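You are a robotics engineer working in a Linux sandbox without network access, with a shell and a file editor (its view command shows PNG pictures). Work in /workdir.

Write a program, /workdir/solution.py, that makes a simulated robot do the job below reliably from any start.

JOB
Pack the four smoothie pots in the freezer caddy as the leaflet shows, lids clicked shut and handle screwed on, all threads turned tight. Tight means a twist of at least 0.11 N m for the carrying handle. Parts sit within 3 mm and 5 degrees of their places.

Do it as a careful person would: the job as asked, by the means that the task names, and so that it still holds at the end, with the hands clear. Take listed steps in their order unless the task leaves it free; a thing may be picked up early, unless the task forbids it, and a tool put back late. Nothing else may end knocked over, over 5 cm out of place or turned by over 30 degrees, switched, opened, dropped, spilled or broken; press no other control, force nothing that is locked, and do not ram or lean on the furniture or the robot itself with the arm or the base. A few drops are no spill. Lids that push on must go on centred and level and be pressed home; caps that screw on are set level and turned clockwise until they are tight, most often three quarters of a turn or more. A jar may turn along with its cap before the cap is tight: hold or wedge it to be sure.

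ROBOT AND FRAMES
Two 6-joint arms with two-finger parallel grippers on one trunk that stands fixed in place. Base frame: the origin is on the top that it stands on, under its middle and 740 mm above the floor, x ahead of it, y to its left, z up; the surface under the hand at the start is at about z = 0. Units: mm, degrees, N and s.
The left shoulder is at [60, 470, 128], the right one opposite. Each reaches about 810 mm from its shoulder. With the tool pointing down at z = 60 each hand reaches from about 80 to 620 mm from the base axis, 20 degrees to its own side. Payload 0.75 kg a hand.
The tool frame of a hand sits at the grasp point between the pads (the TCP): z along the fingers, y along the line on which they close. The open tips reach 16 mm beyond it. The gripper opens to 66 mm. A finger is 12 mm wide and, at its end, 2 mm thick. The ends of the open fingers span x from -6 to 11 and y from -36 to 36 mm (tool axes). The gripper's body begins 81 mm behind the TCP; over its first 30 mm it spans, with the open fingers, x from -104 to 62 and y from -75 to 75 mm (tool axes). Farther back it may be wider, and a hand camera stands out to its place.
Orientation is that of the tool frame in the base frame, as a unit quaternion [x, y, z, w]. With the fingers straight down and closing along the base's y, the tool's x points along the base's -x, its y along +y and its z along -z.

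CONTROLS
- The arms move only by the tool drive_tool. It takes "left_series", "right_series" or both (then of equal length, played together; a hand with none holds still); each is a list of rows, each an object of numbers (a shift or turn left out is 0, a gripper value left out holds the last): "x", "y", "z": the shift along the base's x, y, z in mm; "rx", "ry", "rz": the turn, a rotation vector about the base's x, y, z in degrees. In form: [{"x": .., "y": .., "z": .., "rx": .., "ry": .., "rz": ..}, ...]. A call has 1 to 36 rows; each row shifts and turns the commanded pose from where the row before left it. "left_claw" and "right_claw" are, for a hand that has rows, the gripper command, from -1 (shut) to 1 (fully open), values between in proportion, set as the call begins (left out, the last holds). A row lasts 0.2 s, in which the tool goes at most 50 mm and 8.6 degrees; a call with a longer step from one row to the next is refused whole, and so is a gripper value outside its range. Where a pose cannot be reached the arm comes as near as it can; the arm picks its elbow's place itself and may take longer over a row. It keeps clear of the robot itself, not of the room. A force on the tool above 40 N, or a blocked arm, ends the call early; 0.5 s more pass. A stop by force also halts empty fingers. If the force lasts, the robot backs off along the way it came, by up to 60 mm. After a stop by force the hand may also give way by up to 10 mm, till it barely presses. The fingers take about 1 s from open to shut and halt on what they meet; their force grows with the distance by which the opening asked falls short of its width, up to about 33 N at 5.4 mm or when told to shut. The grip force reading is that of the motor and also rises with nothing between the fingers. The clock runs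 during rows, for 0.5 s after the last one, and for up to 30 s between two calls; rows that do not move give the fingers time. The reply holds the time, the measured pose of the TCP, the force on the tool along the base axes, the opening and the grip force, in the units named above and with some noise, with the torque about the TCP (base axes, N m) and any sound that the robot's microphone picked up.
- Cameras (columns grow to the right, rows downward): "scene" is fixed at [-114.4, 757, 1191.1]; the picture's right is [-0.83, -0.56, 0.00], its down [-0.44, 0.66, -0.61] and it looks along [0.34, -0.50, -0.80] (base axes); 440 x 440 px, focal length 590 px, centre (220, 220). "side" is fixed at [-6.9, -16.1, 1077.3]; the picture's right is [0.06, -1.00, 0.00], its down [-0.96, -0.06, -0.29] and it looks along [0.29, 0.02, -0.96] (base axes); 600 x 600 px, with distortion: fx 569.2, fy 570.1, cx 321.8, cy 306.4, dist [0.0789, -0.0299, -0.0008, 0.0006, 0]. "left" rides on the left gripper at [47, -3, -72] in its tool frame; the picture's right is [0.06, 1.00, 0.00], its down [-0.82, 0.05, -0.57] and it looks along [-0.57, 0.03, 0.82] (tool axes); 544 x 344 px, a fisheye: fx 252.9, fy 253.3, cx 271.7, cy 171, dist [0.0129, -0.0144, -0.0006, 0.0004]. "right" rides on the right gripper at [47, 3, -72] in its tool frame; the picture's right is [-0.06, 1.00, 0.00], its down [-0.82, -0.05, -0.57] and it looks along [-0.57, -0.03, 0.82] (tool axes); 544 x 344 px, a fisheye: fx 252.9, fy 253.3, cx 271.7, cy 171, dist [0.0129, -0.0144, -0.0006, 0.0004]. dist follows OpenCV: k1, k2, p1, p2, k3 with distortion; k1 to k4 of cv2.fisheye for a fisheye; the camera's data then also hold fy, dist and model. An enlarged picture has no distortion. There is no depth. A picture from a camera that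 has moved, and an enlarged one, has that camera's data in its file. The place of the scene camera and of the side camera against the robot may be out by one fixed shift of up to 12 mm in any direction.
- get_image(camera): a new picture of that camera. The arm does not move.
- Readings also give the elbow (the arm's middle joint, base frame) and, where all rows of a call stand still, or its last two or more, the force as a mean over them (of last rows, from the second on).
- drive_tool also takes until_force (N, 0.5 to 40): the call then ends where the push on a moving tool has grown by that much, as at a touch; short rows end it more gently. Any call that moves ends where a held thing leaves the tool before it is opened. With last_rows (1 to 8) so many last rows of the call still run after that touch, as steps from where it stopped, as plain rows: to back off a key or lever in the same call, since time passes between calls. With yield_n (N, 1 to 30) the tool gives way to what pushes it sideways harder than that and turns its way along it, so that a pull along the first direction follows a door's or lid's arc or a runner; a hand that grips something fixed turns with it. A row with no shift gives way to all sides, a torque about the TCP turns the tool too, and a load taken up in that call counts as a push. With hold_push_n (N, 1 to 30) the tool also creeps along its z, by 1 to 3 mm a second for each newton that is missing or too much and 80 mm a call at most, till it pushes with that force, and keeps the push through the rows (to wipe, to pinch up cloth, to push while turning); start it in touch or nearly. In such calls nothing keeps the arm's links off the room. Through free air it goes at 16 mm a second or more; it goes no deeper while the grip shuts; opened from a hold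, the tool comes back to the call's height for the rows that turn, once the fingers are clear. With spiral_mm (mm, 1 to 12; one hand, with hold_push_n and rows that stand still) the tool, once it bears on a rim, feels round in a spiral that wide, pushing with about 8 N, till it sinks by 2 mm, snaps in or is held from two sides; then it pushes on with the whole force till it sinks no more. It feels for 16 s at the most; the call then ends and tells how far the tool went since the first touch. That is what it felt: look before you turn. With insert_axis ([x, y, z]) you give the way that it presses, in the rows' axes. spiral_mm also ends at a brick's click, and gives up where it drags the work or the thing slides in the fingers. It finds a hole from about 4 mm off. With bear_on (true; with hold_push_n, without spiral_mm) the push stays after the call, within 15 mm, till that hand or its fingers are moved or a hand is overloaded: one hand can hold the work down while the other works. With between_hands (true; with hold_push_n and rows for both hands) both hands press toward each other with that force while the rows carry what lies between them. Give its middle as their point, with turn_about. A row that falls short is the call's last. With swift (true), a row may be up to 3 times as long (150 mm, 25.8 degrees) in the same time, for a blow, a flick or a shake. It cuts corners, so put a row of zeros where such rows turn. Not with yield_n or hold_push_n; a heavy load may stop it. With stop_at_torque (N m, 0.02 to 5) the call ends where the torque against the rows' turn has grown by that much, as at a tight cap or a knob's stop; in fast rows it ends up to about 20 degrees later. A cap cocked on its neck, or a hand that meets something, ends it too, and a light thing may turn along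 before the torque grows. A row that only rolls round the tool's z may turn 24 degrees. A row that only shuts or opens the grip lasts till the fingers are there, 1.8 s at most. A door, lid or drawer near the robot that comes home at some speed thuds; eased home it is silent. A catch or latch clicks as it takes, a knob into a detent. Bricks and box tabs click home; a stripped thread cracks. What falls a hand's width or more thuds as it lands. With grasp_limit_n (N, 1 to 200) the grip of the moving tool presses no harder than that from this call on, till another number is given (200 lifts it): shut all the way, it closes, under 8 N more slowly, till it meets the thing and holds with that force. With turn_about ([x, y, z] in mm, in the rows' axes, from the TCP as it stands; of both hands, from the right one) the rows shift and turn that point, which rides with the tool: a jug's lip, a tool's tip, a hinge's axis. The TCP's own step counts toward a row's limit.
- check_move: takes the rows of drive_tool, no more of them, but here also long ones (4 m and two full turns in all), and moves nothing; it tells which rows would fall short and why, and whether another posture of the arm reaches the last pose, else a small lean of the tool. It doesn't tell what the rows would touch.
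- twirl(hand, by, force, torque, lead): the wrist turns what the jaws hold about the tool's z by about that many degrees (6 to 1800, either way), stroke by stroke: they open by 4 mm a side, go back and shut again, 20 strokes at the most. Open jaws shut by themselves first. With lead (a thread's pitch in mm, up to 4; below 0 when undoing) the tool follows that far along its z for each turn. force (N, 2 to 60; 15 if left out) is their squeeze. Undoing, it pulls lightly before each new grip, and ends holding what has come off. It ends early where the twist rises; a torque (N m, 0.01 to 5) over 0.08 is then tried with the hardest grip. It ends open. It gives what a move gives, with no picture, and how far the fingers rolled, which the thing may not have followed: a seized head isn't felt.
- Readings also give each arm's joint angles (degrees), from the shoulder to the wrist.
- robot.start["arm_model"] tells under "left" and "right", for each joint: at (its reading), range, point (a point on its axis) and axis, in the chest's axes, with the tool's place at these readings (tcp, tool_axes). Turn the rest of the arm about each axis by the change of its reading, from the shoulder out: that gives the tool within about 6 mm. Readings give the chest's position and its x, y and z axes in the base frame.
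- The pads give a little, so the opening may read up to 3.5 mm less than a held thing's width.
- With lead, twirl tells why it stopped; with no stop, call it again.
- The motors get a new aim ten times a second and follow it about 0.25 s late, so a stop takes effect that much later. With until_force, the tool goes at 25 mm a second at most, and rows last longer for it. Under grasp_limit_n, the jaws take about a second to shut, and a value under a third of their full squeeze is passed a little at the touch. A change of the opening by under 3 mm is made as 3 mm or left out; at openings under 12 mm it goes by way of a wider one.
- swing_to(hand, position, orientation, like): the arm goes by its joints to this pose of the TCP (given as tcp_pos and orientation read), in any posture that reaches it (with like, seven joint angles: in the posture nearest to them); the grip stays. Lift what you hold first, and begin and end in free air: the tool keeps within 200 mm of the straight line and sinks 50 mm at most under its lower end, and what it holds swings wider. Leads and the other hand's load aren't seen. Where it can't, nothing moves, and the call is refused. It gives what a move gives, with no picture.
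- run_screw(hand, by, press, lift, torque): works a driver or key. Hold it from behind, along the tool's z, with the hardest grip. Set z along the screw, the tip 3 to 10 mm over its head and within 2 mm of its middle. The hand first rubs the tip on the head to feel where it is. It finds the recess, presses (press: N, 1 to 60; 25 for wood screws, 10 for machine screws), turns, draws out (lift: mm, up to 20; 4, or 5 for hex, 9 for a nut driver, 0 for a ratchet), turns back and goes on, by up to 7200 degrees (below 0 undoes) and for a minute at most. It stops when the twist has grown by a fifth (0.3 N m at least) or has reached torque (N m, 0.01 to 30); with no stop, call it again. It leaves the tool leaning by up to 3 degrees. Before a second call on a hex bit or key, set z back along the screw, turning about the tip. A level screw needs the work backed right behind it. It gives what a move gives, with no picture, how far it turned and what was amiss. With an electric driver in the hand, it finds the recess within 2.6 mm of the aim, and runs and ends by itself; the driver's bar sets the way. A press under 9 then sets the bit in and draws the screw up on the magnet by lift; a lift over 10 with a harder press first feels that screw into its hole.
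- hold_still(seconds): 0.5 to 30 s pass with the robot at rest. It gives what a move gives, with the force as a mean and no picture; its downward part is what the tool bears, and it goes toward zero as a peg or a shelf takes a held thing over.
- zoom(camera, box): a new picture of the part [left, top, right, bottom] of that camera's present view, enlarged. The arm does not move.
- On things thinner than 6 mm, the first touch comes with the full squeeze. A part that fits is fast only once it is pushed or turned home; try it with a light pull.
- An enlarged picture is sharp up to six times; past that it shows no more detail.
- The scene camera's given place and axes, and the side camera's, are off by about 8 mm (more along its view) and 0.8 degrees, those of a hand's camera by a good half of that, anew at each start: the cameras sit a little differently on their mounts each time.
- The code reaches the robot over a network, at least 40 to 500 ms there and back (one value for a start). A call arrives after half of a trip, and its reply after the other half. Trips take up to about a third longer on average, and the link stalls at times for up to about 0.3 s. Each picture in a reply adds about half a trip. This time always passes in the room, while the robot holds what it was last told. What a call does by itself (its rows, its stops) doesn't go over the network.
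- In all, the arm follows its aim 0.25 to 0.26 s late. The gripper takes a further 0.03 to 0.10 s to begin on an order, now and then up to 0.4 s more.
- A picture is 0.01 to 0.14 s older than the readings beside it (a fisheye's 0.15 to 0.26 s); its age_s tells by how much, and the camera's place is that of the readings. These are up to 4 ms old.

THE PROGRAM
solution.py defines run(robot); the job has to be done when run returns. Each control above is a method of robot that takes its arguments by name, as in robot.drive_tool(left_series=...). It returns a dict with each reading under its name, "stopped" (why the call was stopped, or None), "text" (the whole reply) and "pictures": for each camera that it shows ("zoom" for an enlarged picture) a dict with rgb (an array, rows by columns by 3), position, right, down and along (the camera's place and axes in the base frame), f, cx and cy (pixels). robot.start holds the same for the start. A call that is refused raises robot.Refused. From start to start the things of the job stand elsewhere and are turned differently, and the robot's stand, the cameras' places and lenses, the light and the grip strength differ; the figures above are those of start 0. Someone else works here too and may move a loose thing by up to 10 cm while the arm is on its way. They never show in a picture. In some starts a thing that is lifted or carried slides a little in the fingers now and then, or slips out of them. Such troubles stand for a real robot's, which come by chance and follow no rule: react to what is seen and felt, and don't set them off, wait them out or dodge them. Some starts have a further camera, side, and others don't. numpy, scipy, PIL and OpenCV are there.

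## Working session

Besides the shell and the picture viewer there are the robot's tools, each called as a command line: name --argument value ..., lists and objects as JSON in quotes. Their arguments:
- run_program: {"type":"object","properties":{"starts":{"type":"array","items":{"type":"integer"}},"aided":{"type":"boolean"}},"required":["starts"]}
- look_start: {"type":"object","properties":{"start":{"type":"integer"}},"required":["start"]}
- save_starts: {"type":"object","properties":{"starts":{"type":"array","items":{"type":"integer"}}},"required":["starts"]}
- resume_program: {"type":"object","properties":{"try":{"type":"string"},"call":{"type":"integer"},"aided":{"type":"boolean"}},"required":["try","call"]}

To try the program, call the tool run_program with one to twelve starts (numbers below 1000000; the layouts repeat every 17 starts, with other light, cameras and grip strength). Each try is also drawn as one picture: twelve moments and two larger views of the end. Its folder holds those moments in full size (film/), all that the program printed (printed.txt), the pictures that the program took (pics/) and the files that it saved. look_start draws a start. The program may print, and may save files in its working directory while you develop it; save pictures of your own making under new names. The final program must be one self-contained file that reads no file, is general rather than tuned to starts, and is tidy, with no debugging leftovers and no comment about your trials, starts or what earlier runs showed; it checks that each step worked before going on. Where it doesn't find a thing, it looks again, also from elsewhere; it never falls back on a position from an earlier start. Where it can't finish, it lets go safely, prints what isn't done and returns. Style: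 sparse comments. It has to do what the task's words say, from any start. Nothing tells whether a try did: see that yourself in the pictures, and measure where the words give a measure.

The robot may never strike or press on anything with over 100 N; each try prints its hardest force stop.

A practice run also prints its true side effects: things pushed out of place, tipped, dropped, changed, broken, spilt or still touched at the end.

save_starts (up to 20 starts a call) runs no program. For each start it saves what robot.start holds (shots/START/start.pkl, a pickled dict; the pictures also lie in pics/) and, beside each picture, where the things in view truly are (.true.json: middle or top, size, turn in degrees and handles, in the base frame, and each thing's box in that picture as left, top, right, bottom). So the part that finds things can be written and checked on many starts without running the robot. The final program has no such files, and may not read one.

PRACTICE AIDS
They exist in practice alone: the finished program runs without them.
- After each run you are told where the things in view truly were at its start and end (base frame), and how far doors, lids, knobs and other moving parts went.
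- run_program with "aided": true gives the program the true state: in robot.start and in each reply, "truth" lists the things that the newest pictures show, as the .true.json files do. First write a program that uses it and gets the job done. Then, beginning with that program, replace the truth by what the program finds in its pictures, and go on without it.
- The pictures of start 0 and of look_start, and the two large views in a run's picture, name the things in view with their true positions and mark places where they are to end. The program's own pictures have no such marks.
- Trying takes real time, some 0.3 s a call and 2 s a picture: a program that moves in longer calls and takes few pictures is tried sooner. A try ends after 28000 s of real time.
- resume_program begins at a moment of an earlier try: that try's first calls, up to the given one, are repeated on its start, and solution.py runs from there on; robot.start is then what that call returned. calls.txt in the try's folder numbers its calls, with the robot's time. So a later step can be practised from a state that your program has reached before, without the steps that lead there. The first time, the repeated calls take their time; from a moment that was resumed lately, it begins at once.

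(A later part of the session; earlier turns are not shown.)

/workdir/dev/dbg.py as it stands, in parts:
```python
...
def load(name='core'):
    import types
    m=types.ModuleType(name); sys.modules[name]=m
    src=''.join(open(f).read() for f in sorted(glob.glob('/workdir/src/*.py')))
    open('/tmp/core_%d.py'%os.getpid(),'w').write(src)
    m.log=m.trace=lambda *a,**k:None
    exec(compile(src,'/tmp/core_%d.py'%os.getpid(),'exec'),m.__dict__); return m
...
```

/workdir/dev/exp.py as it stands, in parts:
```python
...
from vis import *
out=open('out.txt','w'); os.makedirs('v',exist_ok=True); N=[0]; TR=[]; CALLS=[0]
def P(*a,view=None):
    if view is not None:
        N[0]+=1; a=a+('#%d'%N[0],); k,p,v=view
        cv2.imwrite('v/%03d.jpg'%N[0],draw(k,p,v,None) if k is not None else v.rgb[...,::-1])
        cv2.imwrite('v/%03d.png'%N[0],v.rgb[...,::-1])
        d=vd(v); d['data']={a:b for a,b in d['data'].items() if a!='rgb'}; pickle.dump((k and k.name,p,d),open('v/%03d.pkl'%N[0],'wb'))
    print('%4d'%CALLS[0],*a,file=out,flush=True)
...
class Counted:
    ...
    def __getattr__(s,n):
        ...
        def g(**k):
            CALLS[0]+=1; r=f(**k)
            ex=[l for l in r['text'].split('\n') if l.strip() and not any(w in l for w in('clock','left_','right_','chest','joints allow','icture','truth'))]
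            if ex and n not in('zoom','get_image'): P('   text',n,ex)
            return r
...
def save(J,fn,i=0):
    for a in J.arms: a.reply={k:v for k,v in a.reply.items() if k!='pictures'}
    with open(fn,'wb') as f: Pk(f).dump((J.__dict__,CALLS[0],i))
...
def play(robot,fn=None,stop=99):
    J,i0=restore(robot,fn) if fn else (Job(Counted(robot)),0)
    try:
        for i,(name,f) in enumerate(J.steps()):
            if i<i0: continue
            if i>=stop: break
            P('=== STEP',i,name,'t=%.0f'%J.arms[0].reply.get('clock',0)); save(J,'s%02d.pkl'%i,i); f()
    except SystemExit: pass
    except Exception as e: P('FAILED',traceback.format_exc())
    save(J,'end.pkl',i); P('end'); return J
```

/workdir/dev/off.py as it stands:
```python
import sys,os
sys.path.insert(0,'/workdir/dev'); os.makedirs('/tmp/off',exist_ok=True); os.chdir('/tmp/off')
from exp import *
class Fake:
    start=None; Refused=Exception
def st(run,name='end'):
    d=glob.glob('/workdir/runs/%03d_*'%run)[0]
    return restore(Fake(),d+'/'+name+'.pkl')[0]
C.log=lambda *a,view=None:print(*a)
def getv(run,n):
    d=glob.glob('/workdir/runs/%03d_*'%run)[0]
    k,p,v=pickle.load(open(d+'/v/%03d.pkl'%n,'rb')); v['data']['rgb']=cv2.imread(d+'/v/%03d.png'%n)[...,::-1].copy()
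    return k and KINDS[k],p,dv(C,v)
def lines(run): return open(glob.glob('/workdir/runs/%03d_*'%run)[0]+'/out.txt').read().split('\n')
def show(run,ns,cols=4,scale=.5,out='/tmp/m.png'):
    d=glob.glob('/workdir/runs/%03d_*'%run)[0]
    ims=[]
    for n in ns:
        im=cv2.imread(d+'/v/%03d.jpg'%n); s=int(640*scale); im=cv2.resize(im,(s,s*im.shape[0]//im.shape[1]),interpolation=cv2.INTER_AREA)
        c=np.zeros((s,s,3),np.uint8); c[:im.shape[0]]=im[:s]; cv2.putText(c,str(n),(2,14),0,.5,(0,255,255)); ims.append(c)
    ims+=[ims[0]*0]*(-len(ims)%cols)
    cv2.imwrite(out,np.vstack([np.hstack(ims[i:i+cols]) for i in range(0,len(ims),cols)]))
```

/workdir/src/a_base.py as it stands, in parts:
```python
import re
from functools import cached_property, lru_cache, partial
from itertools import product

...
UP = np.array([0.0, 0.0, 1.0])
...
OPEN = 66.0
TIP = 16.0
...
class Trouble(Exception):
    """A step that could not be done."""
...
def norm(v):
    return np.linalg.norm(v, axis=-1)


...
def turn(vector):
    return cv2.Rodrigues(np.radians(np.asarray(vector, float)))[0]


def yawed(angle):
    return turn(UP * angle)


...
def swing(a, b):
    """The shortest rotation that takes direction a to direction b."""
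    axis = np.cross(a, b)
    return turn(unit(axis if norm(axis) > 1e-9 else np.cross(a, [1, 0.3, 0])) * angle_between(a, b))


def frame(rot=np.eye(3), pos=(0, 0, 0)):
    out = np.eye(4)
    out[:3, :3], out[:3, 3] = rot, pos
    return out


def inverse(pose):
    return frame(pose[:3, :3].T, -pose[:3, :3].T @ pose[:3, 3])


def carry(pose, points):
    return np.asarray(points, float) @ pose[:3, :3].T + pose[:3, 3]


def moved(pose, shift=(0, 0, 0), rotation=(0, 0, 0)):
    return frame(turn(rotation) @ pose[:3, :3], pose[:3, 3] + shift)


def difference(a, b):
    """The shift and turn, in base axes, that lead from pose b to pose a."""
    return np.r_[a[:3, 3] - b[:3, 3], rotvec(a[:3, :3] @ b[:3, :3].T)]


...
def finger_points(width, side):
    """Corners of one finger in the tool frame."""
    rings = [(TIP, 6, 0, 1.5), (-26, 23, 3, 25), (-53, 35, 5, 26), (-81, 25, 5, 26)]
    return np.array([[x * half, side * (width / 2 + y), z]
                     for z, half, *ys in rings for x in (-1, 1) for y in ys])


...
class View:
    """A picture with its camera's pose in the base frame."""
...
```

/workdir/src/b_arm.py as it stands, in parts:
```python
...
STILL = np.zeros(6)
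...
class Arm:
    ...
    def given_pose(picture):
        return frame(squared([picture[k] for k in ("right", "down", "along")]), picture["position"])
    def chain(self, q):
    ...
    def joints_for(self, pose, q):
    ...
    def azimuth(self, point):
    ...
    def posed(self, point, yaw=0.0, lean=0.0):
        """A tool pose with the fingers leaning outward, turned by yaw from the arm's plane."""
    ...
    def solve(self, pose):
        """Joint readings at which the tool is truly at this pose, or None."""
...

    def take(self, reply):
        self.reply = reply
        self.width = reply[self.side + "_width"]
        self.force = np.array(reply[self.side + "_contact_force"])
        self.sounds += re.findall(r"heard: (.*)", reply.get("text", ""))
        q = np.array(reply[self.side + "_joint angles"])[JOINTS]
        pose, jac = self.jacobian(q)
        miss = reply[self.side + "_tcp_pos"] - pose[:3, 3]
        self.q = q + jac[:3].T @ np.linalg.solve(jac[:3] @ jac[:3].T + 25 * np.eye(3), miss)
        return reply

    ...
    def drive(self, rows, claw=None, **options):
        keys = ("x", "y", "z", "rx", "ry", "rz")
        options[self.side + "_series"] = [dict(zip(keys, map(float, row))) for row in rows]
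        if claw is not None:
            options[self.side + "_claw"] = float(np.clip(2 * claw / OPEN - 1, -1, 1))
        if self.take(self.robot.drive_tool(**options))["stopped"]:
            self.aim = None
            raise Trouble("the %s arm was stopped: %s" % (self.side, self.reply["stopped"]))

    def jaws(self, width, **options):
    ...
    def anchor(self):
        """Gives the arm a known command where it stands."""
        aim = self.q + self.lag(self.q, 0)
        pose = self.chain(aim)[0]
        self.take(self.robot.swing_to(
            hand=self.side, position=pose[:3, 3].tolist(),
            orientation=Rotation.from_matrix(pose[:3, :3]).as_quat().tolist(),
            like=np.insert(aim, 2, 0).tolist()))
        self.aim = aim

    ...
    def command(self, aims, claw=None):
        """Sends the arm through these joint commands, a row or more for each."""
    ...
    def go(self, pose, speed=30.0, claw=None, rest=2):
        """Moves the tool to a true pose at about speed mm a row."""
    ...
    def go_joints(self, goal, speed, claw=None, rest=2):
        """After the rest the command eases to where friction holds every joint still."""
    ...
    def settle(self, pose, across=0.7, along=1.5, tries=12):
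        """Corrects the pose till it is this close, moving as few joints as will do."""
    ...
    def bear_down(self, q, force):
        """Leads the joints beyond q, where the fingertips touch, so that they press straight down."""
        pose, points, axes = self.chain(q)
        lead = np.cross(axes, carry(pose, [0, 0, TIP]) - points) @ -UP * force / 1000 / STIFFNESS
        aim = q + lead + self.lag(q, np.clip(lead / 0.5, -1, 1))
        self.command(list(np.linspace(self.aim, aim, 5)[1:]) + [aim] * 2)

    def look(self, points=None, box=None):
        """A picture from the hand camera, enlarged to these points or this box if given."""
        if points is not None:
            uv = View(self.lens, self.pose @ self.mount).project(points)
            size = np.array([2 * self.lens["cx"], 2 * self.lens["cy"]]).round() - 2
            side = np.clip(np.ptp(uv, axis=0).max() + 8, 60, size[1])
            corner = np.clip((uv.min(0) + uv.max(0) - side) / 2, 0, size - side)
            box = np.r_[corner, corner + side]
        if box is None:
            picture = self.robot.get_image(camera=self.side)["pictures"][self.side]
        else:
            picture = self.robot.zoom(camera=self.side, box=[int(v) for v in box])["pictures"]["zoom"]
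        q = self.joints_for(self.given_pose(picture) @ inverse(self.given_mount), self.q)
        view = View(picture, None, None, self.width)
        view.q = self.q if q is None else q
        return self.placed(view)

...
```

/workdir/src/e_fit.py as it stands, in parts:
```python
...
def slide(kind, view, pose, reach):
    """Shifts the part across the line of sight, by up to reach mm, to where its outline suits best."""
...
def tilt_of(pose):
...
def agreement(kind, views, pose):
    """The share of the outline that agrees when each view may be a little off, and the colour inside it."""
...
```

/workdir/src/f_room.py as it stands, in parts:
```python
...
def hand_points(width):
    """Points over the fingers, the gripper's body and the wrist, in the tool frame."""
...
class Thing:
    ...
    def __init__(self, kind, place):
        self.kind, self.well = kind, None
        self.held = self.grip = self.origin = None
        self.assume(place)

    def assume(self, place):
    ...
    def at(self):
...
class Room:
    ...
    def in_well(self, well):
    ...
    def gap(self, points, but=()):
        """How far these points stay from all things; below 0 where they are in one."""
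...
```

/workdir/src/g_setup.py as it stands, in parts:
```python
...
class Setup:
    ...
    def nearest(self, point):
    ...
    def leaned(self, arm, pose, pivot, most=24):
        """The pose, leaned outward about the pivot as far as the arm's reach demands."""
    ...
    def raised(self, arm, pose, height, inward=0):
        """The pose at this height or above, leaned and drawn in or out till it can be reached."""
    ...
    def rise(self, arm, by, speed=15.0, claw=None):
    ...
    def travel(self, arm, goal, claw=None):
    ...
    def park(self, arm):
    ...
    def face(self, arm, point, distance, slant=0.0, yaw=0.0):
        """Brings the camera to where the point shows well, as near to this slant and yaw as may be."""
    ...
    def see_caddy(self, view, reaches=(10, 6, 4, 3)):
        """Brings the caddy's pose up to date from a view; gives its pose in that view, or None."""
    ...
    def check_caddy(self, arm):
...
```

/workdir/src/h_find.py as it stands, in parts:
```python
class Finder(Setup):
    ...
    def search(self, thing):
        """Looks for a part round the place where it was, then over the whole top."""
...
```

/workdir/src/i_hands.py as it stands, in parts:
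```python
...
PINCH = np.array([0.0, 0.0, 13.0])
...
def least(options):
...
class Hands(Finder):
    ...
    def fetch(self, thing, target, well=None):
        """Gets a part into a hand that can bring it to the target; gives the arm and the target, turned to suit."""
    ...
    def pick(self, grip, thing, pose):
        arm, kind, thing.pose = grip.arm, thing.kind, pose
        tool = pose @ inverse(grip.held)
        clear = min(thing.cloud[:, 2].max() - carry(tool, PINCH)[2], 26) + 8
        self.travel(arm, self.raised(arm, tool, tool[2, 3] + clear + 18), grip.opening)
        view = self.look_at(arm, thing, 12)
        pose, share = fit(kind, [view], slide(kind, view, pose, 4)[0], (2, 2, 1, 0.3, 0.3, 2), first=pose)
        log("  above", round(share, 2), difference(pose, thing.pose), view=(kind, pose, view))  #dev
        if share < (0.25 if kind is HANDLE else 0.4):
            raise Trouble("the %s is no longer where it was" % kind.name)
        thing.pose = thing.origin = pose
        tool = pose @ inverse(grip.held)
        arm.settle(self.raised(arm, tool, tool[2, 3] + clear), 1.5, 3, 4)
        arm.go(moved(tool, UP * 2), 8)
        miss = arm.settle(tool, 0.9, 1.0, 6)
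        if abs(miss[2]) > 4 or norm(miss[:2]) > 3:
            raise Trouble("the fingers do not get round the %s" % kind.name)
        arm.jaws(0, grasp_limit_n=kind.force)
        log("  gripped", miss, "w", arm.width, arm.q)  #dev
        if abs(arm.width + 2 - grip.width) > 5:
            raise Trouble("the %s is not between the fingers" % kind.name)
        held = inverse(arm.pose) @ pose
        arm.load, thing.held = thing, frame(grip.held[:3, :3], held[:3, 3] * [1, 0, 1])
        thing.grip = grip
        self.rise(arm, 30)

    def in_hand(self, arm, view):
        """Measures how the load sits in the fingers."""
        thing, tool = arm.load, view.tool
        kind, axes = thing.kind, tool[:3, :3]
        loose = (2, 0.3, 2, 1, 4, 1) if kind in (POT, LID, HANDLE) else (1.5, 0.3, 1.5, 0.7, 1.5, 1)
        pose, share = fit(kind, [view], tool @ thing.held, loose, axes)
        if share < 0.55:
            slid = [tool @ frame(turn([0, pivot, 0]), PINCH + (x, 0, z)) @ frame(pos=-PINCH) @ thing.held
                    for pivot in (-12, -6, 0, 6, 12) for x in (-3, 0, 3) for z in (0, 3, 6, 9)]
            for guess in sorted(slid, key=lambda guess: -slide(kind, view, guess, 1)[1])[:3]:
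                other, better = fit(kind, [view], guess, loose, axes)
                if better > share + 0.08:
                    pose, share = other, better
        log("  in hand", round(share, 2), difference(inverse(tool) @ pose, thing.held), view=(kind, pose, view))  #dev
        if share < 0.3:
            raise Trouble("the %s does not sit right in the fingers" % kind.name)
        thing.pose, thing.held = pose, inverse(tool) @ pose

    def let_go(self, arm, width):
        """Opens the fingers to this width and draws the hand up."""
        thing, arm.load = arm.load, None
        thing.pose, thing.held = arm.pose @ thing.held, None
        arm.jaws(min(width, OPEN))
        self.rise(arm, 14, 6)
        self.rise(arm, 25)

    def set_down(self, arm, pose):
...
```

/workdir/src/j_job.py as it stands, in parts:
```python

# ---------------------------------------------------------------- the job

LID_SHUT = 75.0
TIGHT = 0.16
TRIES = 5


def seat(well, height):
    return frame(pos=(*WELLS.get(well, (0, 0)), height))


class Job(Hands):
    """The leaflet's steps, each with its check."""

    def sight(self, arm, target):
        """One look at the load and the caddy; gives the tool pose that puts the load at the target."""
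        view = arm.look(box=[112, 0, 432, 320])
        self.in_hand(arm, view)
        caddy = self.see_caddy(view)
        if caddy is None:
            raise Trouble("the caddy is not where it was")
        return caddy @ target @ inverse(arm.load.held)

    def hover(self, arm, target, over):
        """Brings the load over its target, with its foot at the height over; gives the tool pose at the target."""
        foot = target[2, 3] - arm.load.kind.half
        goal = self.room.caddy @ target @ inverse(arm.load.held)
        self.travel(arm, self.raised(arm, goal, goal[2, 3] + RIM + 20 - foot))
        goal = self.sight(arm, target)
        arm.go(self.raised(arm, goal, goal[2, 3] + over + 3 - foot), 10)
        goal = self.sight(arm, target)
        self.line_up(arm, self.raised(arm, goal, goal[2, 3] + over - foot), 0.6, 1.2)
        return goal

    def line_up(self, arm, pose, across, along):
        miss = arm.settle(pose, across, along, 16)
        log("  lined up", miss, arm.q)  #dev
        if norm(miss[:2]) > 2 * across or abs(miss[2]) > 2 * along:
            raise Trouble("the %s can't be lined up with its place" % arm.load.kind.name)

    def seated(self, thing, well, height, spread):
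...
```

```bash
cd /workdir; python3 - <<'E'
def sub(p,a,b,n=1):
    s=open(p).read(); assert s.count(a)>=1,(p,a); open(p,'w').write(s.replace(a,b) if n==0 else s.replace(a,b,n))
def between(p,a,b,new):
    s=open(p).read(); i=s.index(a); j=s.index(b,i) if b else len(s); open(p,'w').write(s[:i]+new+s[j:])
sub('src/a_base.py','import re\n','import re\nimport time\n')
p='src/b_arm.py'
sub(p,'''    def take(self, reply):
        self.reply = reply
''','''    def call(self, control, **arguments):
        try:
            return getattr(self.robot, control)(**arguments)
        except self.robot.Refused as refusal:
            self.aim = None
            raise Trouble("%s was refused: %s" % (control, refusal)) from None

    def take(self, reply):
        self.reply, self.at_rest = reply, False
        self.twist = reply[self.side + "_moment"][2]
''')
sub(p,'''        if self.take(self.robot.drive_tool(**options))["stopped"]:
            self.aim = None
            raise Trouble("the %s arm was stopped: %s" % (self.side, self.reply["stopped"]))
''','''        stopped = self.take(self.call("drive_tool", **options))["stopped"]
        if stopped:
            self.aim = None
            if "stop_at_torque" not in options or "torque" not in stopped:
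                raise Trouble("the %s arm was stopped: %s" % (self.side, stopped))
''')
sub(p,'''self.robot.swing_to(
            hand=''','''self.call(
            "swing_to", hand=''')
sub(p,'''        self.command(list(np.linspace(self.aim, aim, 5)[1:]) + [aim] * 2)
''','''        self.command(list(np.linspace(self.aim, aim, 5)[1:]) + [aim] * 2)

    def roll(self, by, step, rest=0, **options):
        """Turns the last joint alone, clockwise about the tool's z; tells whether it went all the way."""
        count = int(np.ceil(abs(by) / step))
        axis = self.chain(self.q if self.aim is None else self.aim)[0][:3, 2]
        rows = [np.r_[0, 0, 0, axis * by / count]] * count + [STILL] * rest
        for i in range(0, len(rows), 36):
            self.drive(rows[i:i + 36], **options)
            if self.reply["stopped"]:
                return False
        if self.aim is not None:
            self.aim = self.aim - np.eye(6)[5] * by
        return True
''')
sub(p,'''        if box is None:
            picture = self.robot.get_image(camera=self.side)["pictures"][self.side]
        else:
            picture = self.robot.zoom(camera=self.side, box=[int(v) for v in box])["pictures"]["zoom"]
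        q = self.joints_for(self.given_pose(picture) @ inverse(self.given_mount), self.q)
        view = View(picture, None, None, self.width)
        view.q = self.q if q is None else q
''','''        if not self.at_rest:
            # A picture is older than the pose given with it.
            time.sleep(0.4)
            self.at_rest = True
        if box is None:
            picture = self.call("get_image", camera=self.side)["pictures"][self.side]
        else:
            picture = self.call("zoom", camera=self.side, box=[int(v) for v in box])["pictures"]["zoom"]
        q = self.joints_for(self.given_pose(picture) @ inverse(self.given_mount), self.q)
        view = View(picture, None, None, self.width)
        view.q = self.q = self.q if q is None else q
''')
sub('src/f_room.py','self.held = self.grip = self.origin = None','self.held = self.gripped = self.grip = self.origin = None')
p='src/i_hands.py'
sub(p,'''        arm.load, thing.held = thing, frame(grip.held[:3, :3], held[:3, 3] * [1, 0, 1])
        thing.grip = grip
''','''        arm.load, thing.grip = thing, grip
        thing.held = thing.gripped = frame(grip.held[:3, :3], held[:3, 3] * [1, 0, 1])
''')
between(p,'    def in_hand(self','    def let_go(self','''    def in_hand(self, arm, view):
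        """Measures how the load sits in the fingers, and whether it has slid in them."""
        thing, tool = arm.load, view.tool
        kind, first = thing.kind, tool @ thing.gripped
        swings = kind in (POT, LID, HANDLE)
        axes = tool[:3, :3] @ swing(UP, thing.gripped[:3, 3] - arm.mount[:3, 3])
        loose = (1, 0.3, 0.6, 1, 3, 1) if swings else (1, 0.3, 0.15 if kind is STRAWBERRY else 0.3, 0.3, 0.3, 1)
        pose, share = fit(kind, [view], first, loose, axes)
        if share < 0.4 or norm((pose - first)[:3, 3]) > 1.5:
            pinch = carry(tool, PINCH)
            slid = [moved(frame(turn(tool[:3, 1] * pivot), pinch) @ frame(pos=-pinch) @ first, tool[:3, 0] * aside - UP * down)
                    for pivot in ((-12, -6, 0, 6, 12) if swings else (0,)) for aside in (-3, 0, 3) for down in (0, 2, 4, 6, 9)]
            for guess in sorted(slid, key=lambda guess: -slide(kind, view, guess, 1)[1])[:4]:
                other, better = fit(kind, [view], guess, loose, axes)
                if better > share + 0.1:
                    pose, share, thing.gripped = other, better, inverse(tool) @ other
                    log("  SLID", difference(pose, first))  #dev
        log("  in hand", round(share, 2), difference(inverse(tool) @ pose, thing.gripped), view=(kind, pose, view))  #dev
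        if share < 0.3:
            raise Trouble("the %s does not sit right in the fingers" % kind.name)
        thing.pose, thing.held = pose, inverse(tool) @ pose

''')
open('src/j_job.py','w').write('''

# ---------------------------------------------------------------- the job

LID_SHUT = 75.0
HANDLE_SEATED = 85.4
TIGHT = 0.26  # N m as read, which includes about 0.06 of the wrist's friction
STROKE_END = 150.0
TRIES = 6


class Job(Hands):
    """The leaflet's steps, each with its check."""

    def __init__(self, robot):
        super().__init__(robot)
        self.centres = {well: np.array(at, float) for well, at in [*WELLS.items(), ("stud", (0, 0))]}
        self.doubts = []

    def seat(self, well, height):
        """A place in the caddy's frame."""
        return frame(pos=(*self.centres[well], height))

    def sight(self, arm, target):
        """One look at the load and the caddy; gives the tool pose that puts the load at the target."""
        view = arm.look(box=[112, 0, 432, 320])
        self.in_hand(arm, view)
        caddy = self.see_caddy(view)
        if caddy is None:
            raise Trouble("the caddy is not where it was")
        log("  load at", (inverse(caddy) @ arm.load.pose)[:3, 3] - target[:3, 3], truth=(arm.load, target))  #dev
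        return caddy @ target @ inverse(arm.load.held)

    def line_up(self, arm, target, above, across, along):
        """Moves and looks in turn till the load is seen this far above its target; gives the tool pose at the target."""
        for slack in (1, 1, 1, 1, 1.3, 1.6, 2, 2, 2):
            goal = self.sight(arm, target)
            pose = self.raised(arm, goal, goal[2, 3] + above)
            miss = difference(pose, arm.pose)
            if max(norm(miss[:2]) / across, abs(miss[2]) / along, norm(miss[3:]) / 2) < slack:
                log("  lined up", miss, arm.q)  #dev
                return goal
            arm.settle(pose, 0.75 * across, 0.75 * along, 8)
        raise Trouble("the %s can't be lined up with its place" % arm.load.kind.name)

    def hover(self, arm, target, over, across=0.8):
        """Brings the load over its target, with its foot at the height over; gives the tool pose at the target."""
        foot = target[2, 3] - arm.load.kind.half
        goal = self.room.caddy @ target @ inverse(arm.load.held)
        self.travel(arm, self.raised(arm, goal, goal[2, 3] + RIM + 20 - foot))
        goal = self.sight(arm, target)
        arm.go(self.raised(arm, goal, goal[2, 3] + over + 2 - foot), 10)
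        arm.settle(self.raised(arm, goal, goal[2, 3] + over - foot), across, 1.2, 4)
        return self.line_up(arm, target, over - foot, across, 1.5)

    def seated(self, thing, well, height, spread):
        """Looks whether a part is at its place; gives how far it is off, as a pose in the place's frame, or None."""
        kind, seat = thing.kind, self.seat(well, height)
        arm = self.active or self.nearest(self.room.caddy[:3, 3])
        self.face(arm, carry(self.room.caddy, seat[:3, 3]) + UP * 20, 220 if kind is HANDLE else 160, 32 if kind is HANDLE else 20)
        view = arm.look(box=[150, 0, 394, 244])
        caddy = self.see_caddy(view)
        if caddy is None:
            raise Trouble("the caddy is not where it was")
        first = caddy @ seat
        pose = fit(kind, [view], slide(kind, view, first, 2 if kind is POT else 8)[0], spread, first=first)[0]
        share, off = agreement(kind, [view], pose), inverse(first) @ pose
        log("  seated", kind.name, round(share, 2), off[:3, 3], "tilt", round(tilt_of(off), 1), "arm frame", ((pose - first)[:3, 3] @ yawed(arm.azimuth(first[:3, 3])))[:2], arm.side, thing.grip and thing.grip.lean, view=(kind, pose, view), truth=(thing, seat))  #dev
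        if share < 0.3:
            return None
        thing.pose, thing.measured = self.room.caddy @ seat @ off, True
        return off

    def put_pot(self, pot, well):
        arm, target = self.fetch(pot, self.seat(well, WELL_FLOOR + POT.half), well)
        goal = self.hover(arm, target, DECK + 3.5)
        depth = DECK - WELL_FLOOR
        for height in (depth - 1, depth - 6):
            arm.settle(moved(goal, UP * height), 0.8, 2, 4)
        goal = self.sight(arm, target)
        if (arm.pose - goal)[2, 3] > depth - 2.5:
            raise Trouble("the pot does not enter its well")
        arm.go(goal, 6)
        self.let_go(arm, 2 * POT.radius + 10)

    def pot_is_in(self, pot, well):
        off = self.seated(pot, well, WELL_FLOOR + POT.half, (1, 1, 1, 1, 1, 1))
        if off is None or norm(off[:3, 3]) > 3 or tilt_of(off) > 3:
            return False
        self.centres[well] += np.clip(0.75 * off[:2, 3], -1, 1)
        return True

    def put_filling(self, thing, well):
        """The fingers don't fit into the pot: they lower the part as far as they can and let it go there."""
        arm, target = self.fetch(thing, self.seat(well, RIM + 3), well)
        goal = self.hover(arm, target, RIM + 4, 1.2)
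        width = 2 * thing.kind.radius + 2.5
        corners = np.array([finger_points(width, side)[:8].reshape(2, 4, 3) for side in (-1, 1)])
        fingers = carry(inverse(thing.held), np.linspace(corners[:, 0], corners[:, 1], 43).reshape(-1, 3))
        lower = target[2, 3] - RIM - 2.5 + fingers[norm(fingers[:, :2]) > POT_INSIDE - 2, 2].min()
        target[2, 3] -= lower
        arm.go(moved(goal, UP * (2.5 - lower)), 5)
        arm.settle(moved(goal, -UP * lower), 0.5, 0.9, 4)
        self.line_up(arm, target, 0, 0.6, 1.1)
        arm.load, thing.pose, thing.held = None, arm.pose @ thing.held, None
        before = arm.pose  #dev
        arm.jaws(width)
        log("  opened", arm.width, width, difference(arm.pose, before))  #dev
        arm.jaws(arm.width - 6)
        self.rise(arm, 25, 8)

    def filling_is_in(self, thing, well):
        kind = thing.kind
        height = POT_BED + kind.half + (0 if kind is BLOCKS[well] else 2 * BLOCKS[well].half)
        off = self.seated(thing, well, height, (5, 5, 0.3, 2, 2, 10))
        if off is not None and (norm(off[:2, 3]) > 3 or tilt_of(off) > 5):
            self.doubts.append("the %s is not within 3 mm and 5 degrees of its place" % kind.name)
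        return off is not None

    def put_lid(self, lid, well):
        arm, target = self.fetch(lid, self.seat(well, LID_SHUT + 2.5), well)
        for each in self.arms:
            each.sounds.clear()
        goal = self.hover(arm, target, RIM + 3)
        arm.go(goal, 4)
        self.let_go(arm, OPEN)

    def lid_is_on(self, lid, well):
        off = self.seated(lid, well, LID_SHUT + 1, (3, 3, 2, 5, 5, 1))
        return off is not None and norm(off[:2, 3]) < 2.5 and off[2, 3] < 3 and tilt_of(off) < 3.5

    def clicked(self):
        return any(re.search("snap|click", sound) for arm in self.arms for sound in arm.sounds)

    def press_lid(self, well):
        """Presses a lid home with the fingertips, harder and harder till it clicks."""
        lid = next(thing for thing in self.room.in_well(well) if thing.kind is LID)

        def poses():
            for arm, lean, yaw in product(self.arms, range(0, 41, 8), (0, -45, 45)):
                tool = arm.posed(carry(lid.pose, [0, 0, LID.half]), yaw, lean)
                tool[:3, 3] -= tool[:3, :3] @ [6.0 * (lean > 0), 0, TIP]
                q = arm.solve(moved(tool, UP * 12))
                if q is not None and self.room.gap(carry(tool, hand_points(20)), self.room.in_well(well)) > 4:
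                    yield lean / 10 + abs(yaw) / 90 + max(65 - q[2], 0) ** 2 / 300 + 2 * (arm is not self.active), arm, tool

        strain, *choice = least(poses())
        if strain == np.inf:
            raise Trouble("no hand can reach the lid")
        arm, tool = choice
        self.travel(arm, self.raised(arm, tool, tool[2, 3] + 25), 20)
        arm.settle(moved(tool, UP * 6), 1.2, 2, 6)
        arm.go(tool, 3)
        q = arm.solve(tool)
        for force in (8, 13, 18, 23, 28, 33):
            arm.bear_down(q, force)
            log("  press", force, difference(arm.pose, tool)[:3], arm.force, arm.sounds)  #dev
            if self.clicked() or arm.force[2] > 35:
                break
        arm.go(moved(tool, UP * 15), 6)
        if not self.clicked():
            raise Trouble("the lid does not click shut")

    def put_handle(self, handle, well):
        arm, target = self.fetch(handle, self.seat(well, HANDLE_SEATED))
        goal = self.hover(arm, target, STUD + 3.5)
        for height in (11, 7, 4, 2):
            miss = arm.settle(self.raised(arm, goal, goal[2, 3] + height), 0.8, 2, 2)
            log("  handle down", height, miss, arm.force)  #dev
        goal = self.sight(arm, target)
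        if (arm.pose - goal)[2, 3] > 7:
            raise Trouble("the handle does not go onto the stud")
        self.stroke(arm)
        self.let_go(arm, 54)

    def handle_is_on(self, handle, well):
        off = self.seated(handle, well, HANDLE_SEATED, (0.5, 0.5, 3, 1, 1, 1))
        return off is not None and norm(off[:2, 3]) < 2.5 and off[2, 3] < 6 and tilt_of(off) < 4

    def stroke(self, arm):
        """One clockwise stroke with a light push; tells whether the twist rose."""
        arm.bear_down(arm.q, 2)
        free = arm.roll(arm.q[5] + STROKE_END, 4, stop_at_torque=0.1)
        log("  stroke", free, arm.q, arm.twist, arm.force, arm.pose[2, 3])  #dev
        return not free

    def tighten(self, arm):
        """Creeps on till the twist has read tight twice; tells whether it did."""
        firm = 0
        for _ in range(14):
            arm.roll(2, 1, rest=3)
            log("  tighten", arm.q[5], arm.twist, arm.width)  #dev
            firm += arm.twist > TIGHT
            if firm == 2 or arm.twist > 1.4 * TIGHT:
                return True
        return False

    def screw_handle(self):
        handle = self.room.in_well("stud")[0]
        arm, held = handle.grip.arm, handle.grip.held

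        def tool(spin):
            pose = arm.posed(self.room.caddy[:3, 3] + UP * handle.at[2], spin)
            return self.leaned(arm, frame(pose[:3, :3], pose[:3, 3] - pose[:3, :3] @ held[:3, 3]), handle.at + UP * 35, 4)

        self.travel(arm, self.raised(arm, tool(0), tool(0)[2, 3] + 45), 54)
        arm.go(moved(tool(0), UP * 3), 8)
        for _ in range(10):
            arm.go_joints(np.r_[arm.q[:5], STROKE_END], 30)
            view = arm.look(box=[112, 0, 432, 320])
            caddy = self.see_caddy(view)
            if caddy is None:
                raise Trouble("the caddy is not where it was")
            pose, share = fit(HANDLE, [view], caddy @ self.seat("stud", handle.at[2]), (0.3, 0.3, 2, 0.3, 0.3, 1))
            handle.pose = self.room.caddy @ inverse(caddy) @ pose
            log("  handle", round(share, 2), (inverse(caddy) @ pose)[:3, 3], view=(HANDLE, pose, view))  #dev
            arm.settle(tool(STROKE_END), 0.8, 2, 6)
            arm.jaws(0, grasp_limit_n=HANDLE.force)
            if abs(arm.width + 1 - 2 * HANDLE.radius) > 4:
                raise Trouble("the handle is not between the fingers")
            tight = self.stroke(arm) and self.tighten(arm)
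            arm.jaws(54)
            if tight:
                break
        self.rise(arm, 45, 8)
        if not tight or not self.handle_is_on(handle, "stud") or handle.at[2] > HANDLE_SEATED + 1.8:
            raise Trouble("the handle is not screwed down tight")

    def place(self, kind, well, put, check):
        """Brings a part of this kind to its place, unless a mishap has already left it there."""
        place = carry(self.room.caddy, self.seat(well, 0)[:3, 3])
        thing = min((thing for thing in self.room.things if thing.kind is kind and not thing.well),
                    key=lambda thing: norm((thing.at - place)[:2]))
        if not (norm((thing.at - place)[:2]) < 50 and check(thing, well)):
            put(thing, well)
            if not check(thing, well):
                raise Trouble("the %s is not in its place" % kind.name)
        thing.well = well

    def steps(self):
        yield "calibrating the arms", self.calibrate
        yield "finding the parts", self.take_stock
        for well in WELLS:
            yield "pot in the %s well" % well, partial(self.place, POT, well, self.put_pot, self.pot_is_in)
        for well, kind in [*BLOCKS.items(), *FRUIT.items()]:
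            yield "%s in its pot" % kind.name, partial(self.place, kind, well, self.put_filling, self.filling_is_in)
        for well in WELLS:
            yield "lid on the %s pot" % well, partial(self.place, LID, well, self.put_lid, self.lid_is_on)
            yield "that lid clicked shut", partial(self.press_lid, well)
        yield "handle on the stud", partial(self.place, HANDLE, "stud", self.put_handle, self.handle_is_on)
        yield "handle turned tight", self.screw_handle

    def recover(self):
        """Puts back what a hand still holds, and gets the hand clear."""
        arm = self.active
        if arm is None:
            return
        thing = arm.load
        arm.drive([STILL])
        if thing is not None:
            if abs(arm.width + 2 - thing.grip.width) < 6:
                self.rise(arm, 30, 8)
                self.set_down(arm, thing.origin)
                return
            thing.assume(carry(arm.pose, thing.held[:3, 3]))
            arm.load, thing.held = None, None
        elif arm.width > 8:
            arm.jaws(min(OPEN, arm.width + (12 if carry(arm.pose, PINCH)[2] < 60 or arm.pose[2, 3] > 110 else 0)))
        self.rise(arm, 40, 10)

    def persist(self, step):
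        """Does a step, trying again after a mishap."""
        for attempt in range(TRIES):
            try:
                if attempt:
                    self.recover()
                    if self.room.bare is not None:
                        self.check_caddy(self.active or self.arms[0])
                return step()
            except Trouble as trouble:
                log("TROUBLE", trouble)  #dev
                last = trouble
        raise last

    def stand_clear(self):
        for _ in range(3):
            try:
                if self.active is not None:
                    self.recover()
                    self.park(self.active)
                return
            except Trouble as trouble:
                print("While clearing the hands:", trouble)


def run(robot):
    job = Job(robot)
    steps = list(job.steps())
    try:
        while steps:
            job.persist(steps[0][1])
            steps.pop(0)
    except Trouble as trouble:
        print("Stopped because %s. Not done: %s." % (trouble, "; ".join(name for name, _ in steps)))
    job.stand_clear()
    for doubt in job.doubts:
        print("Not right:", doubt)
    if not steps and not job.doubts:
        print("The caddy is packed.")
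''')
p='dev/exp.py'
sub(p,'''def P(*a,view=None):
''','''TRUTH=[None]
def truth_rel(thing,seat):
    T=TRUTH[0]
    if not T: return ()
    cad=[t for t in T if 'caddy' in t['name']]
    if not cad: return ()
    c=frame(yawed(cad[0]['yaw']),[*cad[0]['centre'][:2],0]); n=thing.kind.name
    K=[carry(inverse(c),t['centre'])-seat[:3,3] for t in T if (t['name']=='freezer pot' if n=='pot' else n in t['name'])]
    K=[k for k in K if norm(k[:2])<30]
    return ('TRUE',K[0]) if K else ()
def P(*a,view=None,truth=None):
    if truth: a=a+truth_rel(*truth)
''')
sub(p,"r=f(**k)\n","r=f(**k)\n            if n in('zoom','get_image'): TRUTH[0]=r.get('truth')\n")
sub(p,"save(J,'s%02d.pkl'%i,i); f()\n","save(J,'s%02d.pkl'%i,i); J.persist(f)\n        if stop==99: J.stand_clear()\n")
sub(p,"save(J,'end.pkl',i); P('end')","save(J,'end.pkl',i); P('end',J.doubts)")
sub(p,"%J.arms[0].reply.get('clock',0))","%max(a.reply.get('clock',0) for a in J.arms),'real %.0f'%(time.time()-T0))")
sub(p,"CALLS=[0]\n","CALLS=[0]; T0=time.time()\n")
sub('dev/off.py','view=None:','view=None,truth=None:')
E
cat > solution.py <<'E'
import sys
sys.path.insert(0,'/workdir/dev')
from exp import *
def run(robot): play(robot)
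E
cat > /tmp/a.py <<'E'
import sys,re; sys.path.insert(0,'/workdir/dev')
from off import *
J=st(19); arm=J.arms[0]
for s in (0,150,-150): print(s,arm.solve(arm.posed(np.array([250,5,137.]),s)))
print(arm.chain(arm.q)[2][5],arm.pose[:3,2])
E
python3 /tmp/a.py
```

```text
0 [68.33 31.12 62.13  0.13 86.67  0.24]
150 [ 68.1   29.88  64.21   0.43  85.66 149.98]
-150 [  68.43   29.81   64.33    0.3    85.49 -149.67]
[ 0.01 -0.01  1.  ] [-0.01  0.01 -1.  ]
```

run_program --starts '[1,2,3]' --aided true

```text
start 1: the program ran to its end; ended at 1887 s after 1021 calls; force stops 0; side effects: pots handle is still touched; picture: runs/024_start1/film.png
truly, at the start (base frame, mm): freezer caddy middle [358.0, -32.0, 24.0], turned -88.0 degrees; freezer pot middle [460.0, 249.0, 39.0], turned 92.0 degrees; frozen spinach block middle [342.0, -249.0, 19.0], turned -4.0 degrees; banana chunk middle [237.0, -264.0, 20.0], turned -149.0 degrees; freezer pot middle [417.0, 172.0, 39.0], turned -93.0 degrees; frozen carrot block middle [408.0, -186.0, 19.0], turned -58.0 degrees; mango cube middle [245.0, -214.0, 19.0], turned -138.0 degrees; freezer pot middle [263.0, 214.0, 39.0], turned 47.0 degrees; frozen raspberry block middle [267.0, -329.0, 19.0], turned 127.0 degrees; hulled strawberry middle [350.0, -365.0, 22.0], turned -90.0 degrees; freezer pot middle [350.0, 130.0, 39.0], turned -90.0 degrees; frozen blueberry block middle [428.0, -291.0, 19.0], turned -76.0 degrees; kiwi chunk middle [304.0, -393.0, 17.0], turned -105.0 degrees; pot lid middle [350.0, 310.0, 14.0], turned -90.0 degrees; pot lid middle [207.0, 376.0, 10.0], turned 52.0 degrees; pot lid middle [140.0, 188.0, 6.0], turned -111.0 degrees
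truly, at the end (base frame, mm): freezer caddy middle [358.0, -35.0, 24.0], turned -89.0 degrees; freezer pot middle [314.0, -80.0, 45.0], turned 55.0 degrees; frozen spinach block middle [401.0, 9.0, 29.0], turned 10.0 degrees; banana chunk middle [404.0, 8.0, 52.0], turned -148.0 degrees; freezer pot middle [402.0, -79.0, 45.0], turned -173.0 degrees; frozen carrot block middle [401.0, -79.0, 29.0], turned -49.0 degrees; mango cube middle [402.0, -80.0, 51.0], turned -90.0 degrees; freezer pot middle [314.0, 9.0, 45.0], turned 57.0 degrees; frozen raspberry block middle [314.0, 8.0, 29.0], turned 154.0 degrees; hulled strawberry middle [313.0, 4.0, 51.0], turned 49.0 degrees; freezer pot middle [401.0, 9.0, 45.0], turned -135.0 degrees; frozen blueberry block middle [314.0, -81.0, 29.0], turned -44.0 degrees; kiwi chunk middle [316.0, -82.0, 49.0], turned -63.0 degrees; pot lid middle [314.0, 9.0, 75.0], turned -103.0 degrees; pot lid middle [314.0, -80.0, 75.0], turned -125.0 degrees; pot lid middle [402.0, -79.0, 75.0], turned -145.0 degrees

start 2: the program ran to its end; ended at 1738 s after 941 calls; force stops 0; side effects: none; picture: runs/024_start2/film.png
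truly, at the start (base frame, mm): freezer caddy middle [322.0, 50.0, 24.0], turned 5.0 degrees; freezer pot middle [480.0, 345.0, 39.0], turned -22.0 degrees; frozen spinach block middle [426.0, -192.0, 19.0], turned 58.0 degrees; banana chunk middle [327.0, -281.0, 20.0], turned -23.0 degrees; freezer pot middle [275.0, 330.0, 39.0], turned 111.0 degrees; frozen carrot block middle [479.0, -96.0, 17.0], turned -60.0 degrees; mango cube middle [275.0, -115.0, 19.0], turned -90.0 degrees; freezer pot middle [350.0, 320.0, 39.0], turned -90.0 degrees; frozen raspberry block middle [449.0, -258.0, 19.0], turned 100.0 degrees; hulled strawberry middle [374.0, -284.0, 22.0], turned -9.0 degrees; freezer pot middle [350.0, 230.0, 39.0], turned -90.0 degrees; frozen blueberry block middle [241.0, -269.0, 19.0], turned 83.0 degrees; kiwi chunk middle [349.0, -204.0, 17.0], turned -91.0 degrees; pot lid middle [384.0, 403.0, 14.0], turned -109.0 degrees; pot lid middle [231.0, 487.0, 6.0], turned -66.0 degrees; pot lid middle [73.0, 309.0, 6.0], turned -51.0 degrees
truly, at the end (base frame, mm): freezer caddy middle [322.0, 50.0, 24.0], turned 5.0 degrees; freezer pot middle [370.0, 9.0, 45.0], turned -122.0 degrees; frozen spinach block middle [273.0, 90.0, 29.0], turned 49.0 degrees; banana chunk middle [275.0, 91.0, 52.0], turned 9.0 degrees; freezer pot middle [282.0, 1.0, 45.0], turned 79.0 degrees; frozen carrot block middle [362.0, 99.0, 29.0], turned 4.0 degrees; mango cube middle [361.0, 100.0, 51.0], turned -86.0 degrees; freezer pot middle [361.0, 98.0, 45.0], turned -94.0 degrees; frozen raspberry block middle [283.0, -2.0, 29.0], turned 137.0 degrees; hulled strawberry middle [281.0, 2.0, 54.0], turned 29.0 degrees; freezer pot middle [274.0, 90.0, 45.0], turned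 -112.0 degrees; frozen blueberry block middle [370.0, 10.0, 29.0], turned 91.0 degrees; kiwi chunk middle [370.0, 10.0, 49.0], turned -77.0 degrees; pot lid middle [361.0, 98.0, 75.0], turned -149.0 degrees; pot lid middle [231.0, 487.0, 6.0], turned -66.0 degrees; pot lid middle [73.0, 309.0, 6.0], turned -51.0 degrees

start 3: the program ran to its end; ended at 1018 s after 509 calls; force stops 0; side effects: none; picture: runs/024_start3/film.png
truly, at the start (base frame, mm): freezer caddy middle [348.0, 46.0, 24.0], turned -90.0 degrees; freezer pot middle [481.0, 326.0, 39.0], turned -93.0 degrees; frozen spinach block middle [423.0, -117.0, 19.0], turned 66.0 degrees; banana chunk middle [337.0, -297.0, 20.0], turned -170.0 degrees; freezer pot middle [440.0, 230.0, 39.0], turned -90.0 degrees; frozen carrot block middle [263.0, -315.0, 18.0], turned -126.0 degrees; mango cube middle [119.0, -86.0, 11.0], turned 70.0 degrees; freezer pot middle [350.0, 320.0, 39.0], turned -90.0 degrees; frozen raspberry block middle [275.0, -190.0, 19.0], turned -90.0 degrees; hulled strawberry middle [218.0, -185.0, 17.0], turned 169.0 degrees; freezer pot middle [350.0, 230.0, 39.0], turned -90.0 degrees; frozen blueberry block middle [417.0, -303.0, 19.0], turned 86.0 degrees; kiwi chunk middle [336.0, -118.0, 17.0], turned 172.0 degrees; pot lid middle [350.0, 410.0, 14.0], turned -90.0 degrees; pot lid middle [240.0, 441.0, 14.0], turned 153.0 degrees; pot lid middle [260.0, 320.0, 14.0], turned -90.0 degrees
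truly, at the end (base frame, mm): freezer caddy middle [348.0, 46.0, 24.0], turned -90.0 degrees; freezer pot middle [481.0, 326.0, 39.0], turned -93.0 degrees; frozen spinach block middle [423.0, -117.0, 19.0], turned 66.0 degrees; banana chunk middle [337.0, -297.0, 20.0], turned -170.0 degrees; freezer pot middle [392.0, 1.0, 45.0], turned -112.0 degrees; frozen carrot block middle [263.0, -315.0, 18.0], turned -126.0 degrees; mango cube middle [119.0, -86.0, 11.0], turned 70.0 degrees; freezer pot middle [301.0, 92.0, 53.0], turned -91.0 degrees; frozen raspberry block middle [275.0, -190.0, 19.0], turned -90.0 degrees; hulled strawberry middle [218.0, -185.0, 17.0], turned 169.0 degrees; freezer pot middle [391.0, 90.0, 45.0], turned -100.0 degrees; frozen blueberry block middle [417.0, -303.0, 19.0], turned 86.0 degrees; kiwi chunk middle [336.0, -118.0, 17.0], turned 172.0 degrees; pot lid middle [350.0, 410.0, 14.0], turned -90.0 degrees; pot lid middle [240.0, 441.0, 14.0], turned 153.0 degrees; pot lid middle [260.0, 320.0, 14.0], turned -90.0 degrees
```

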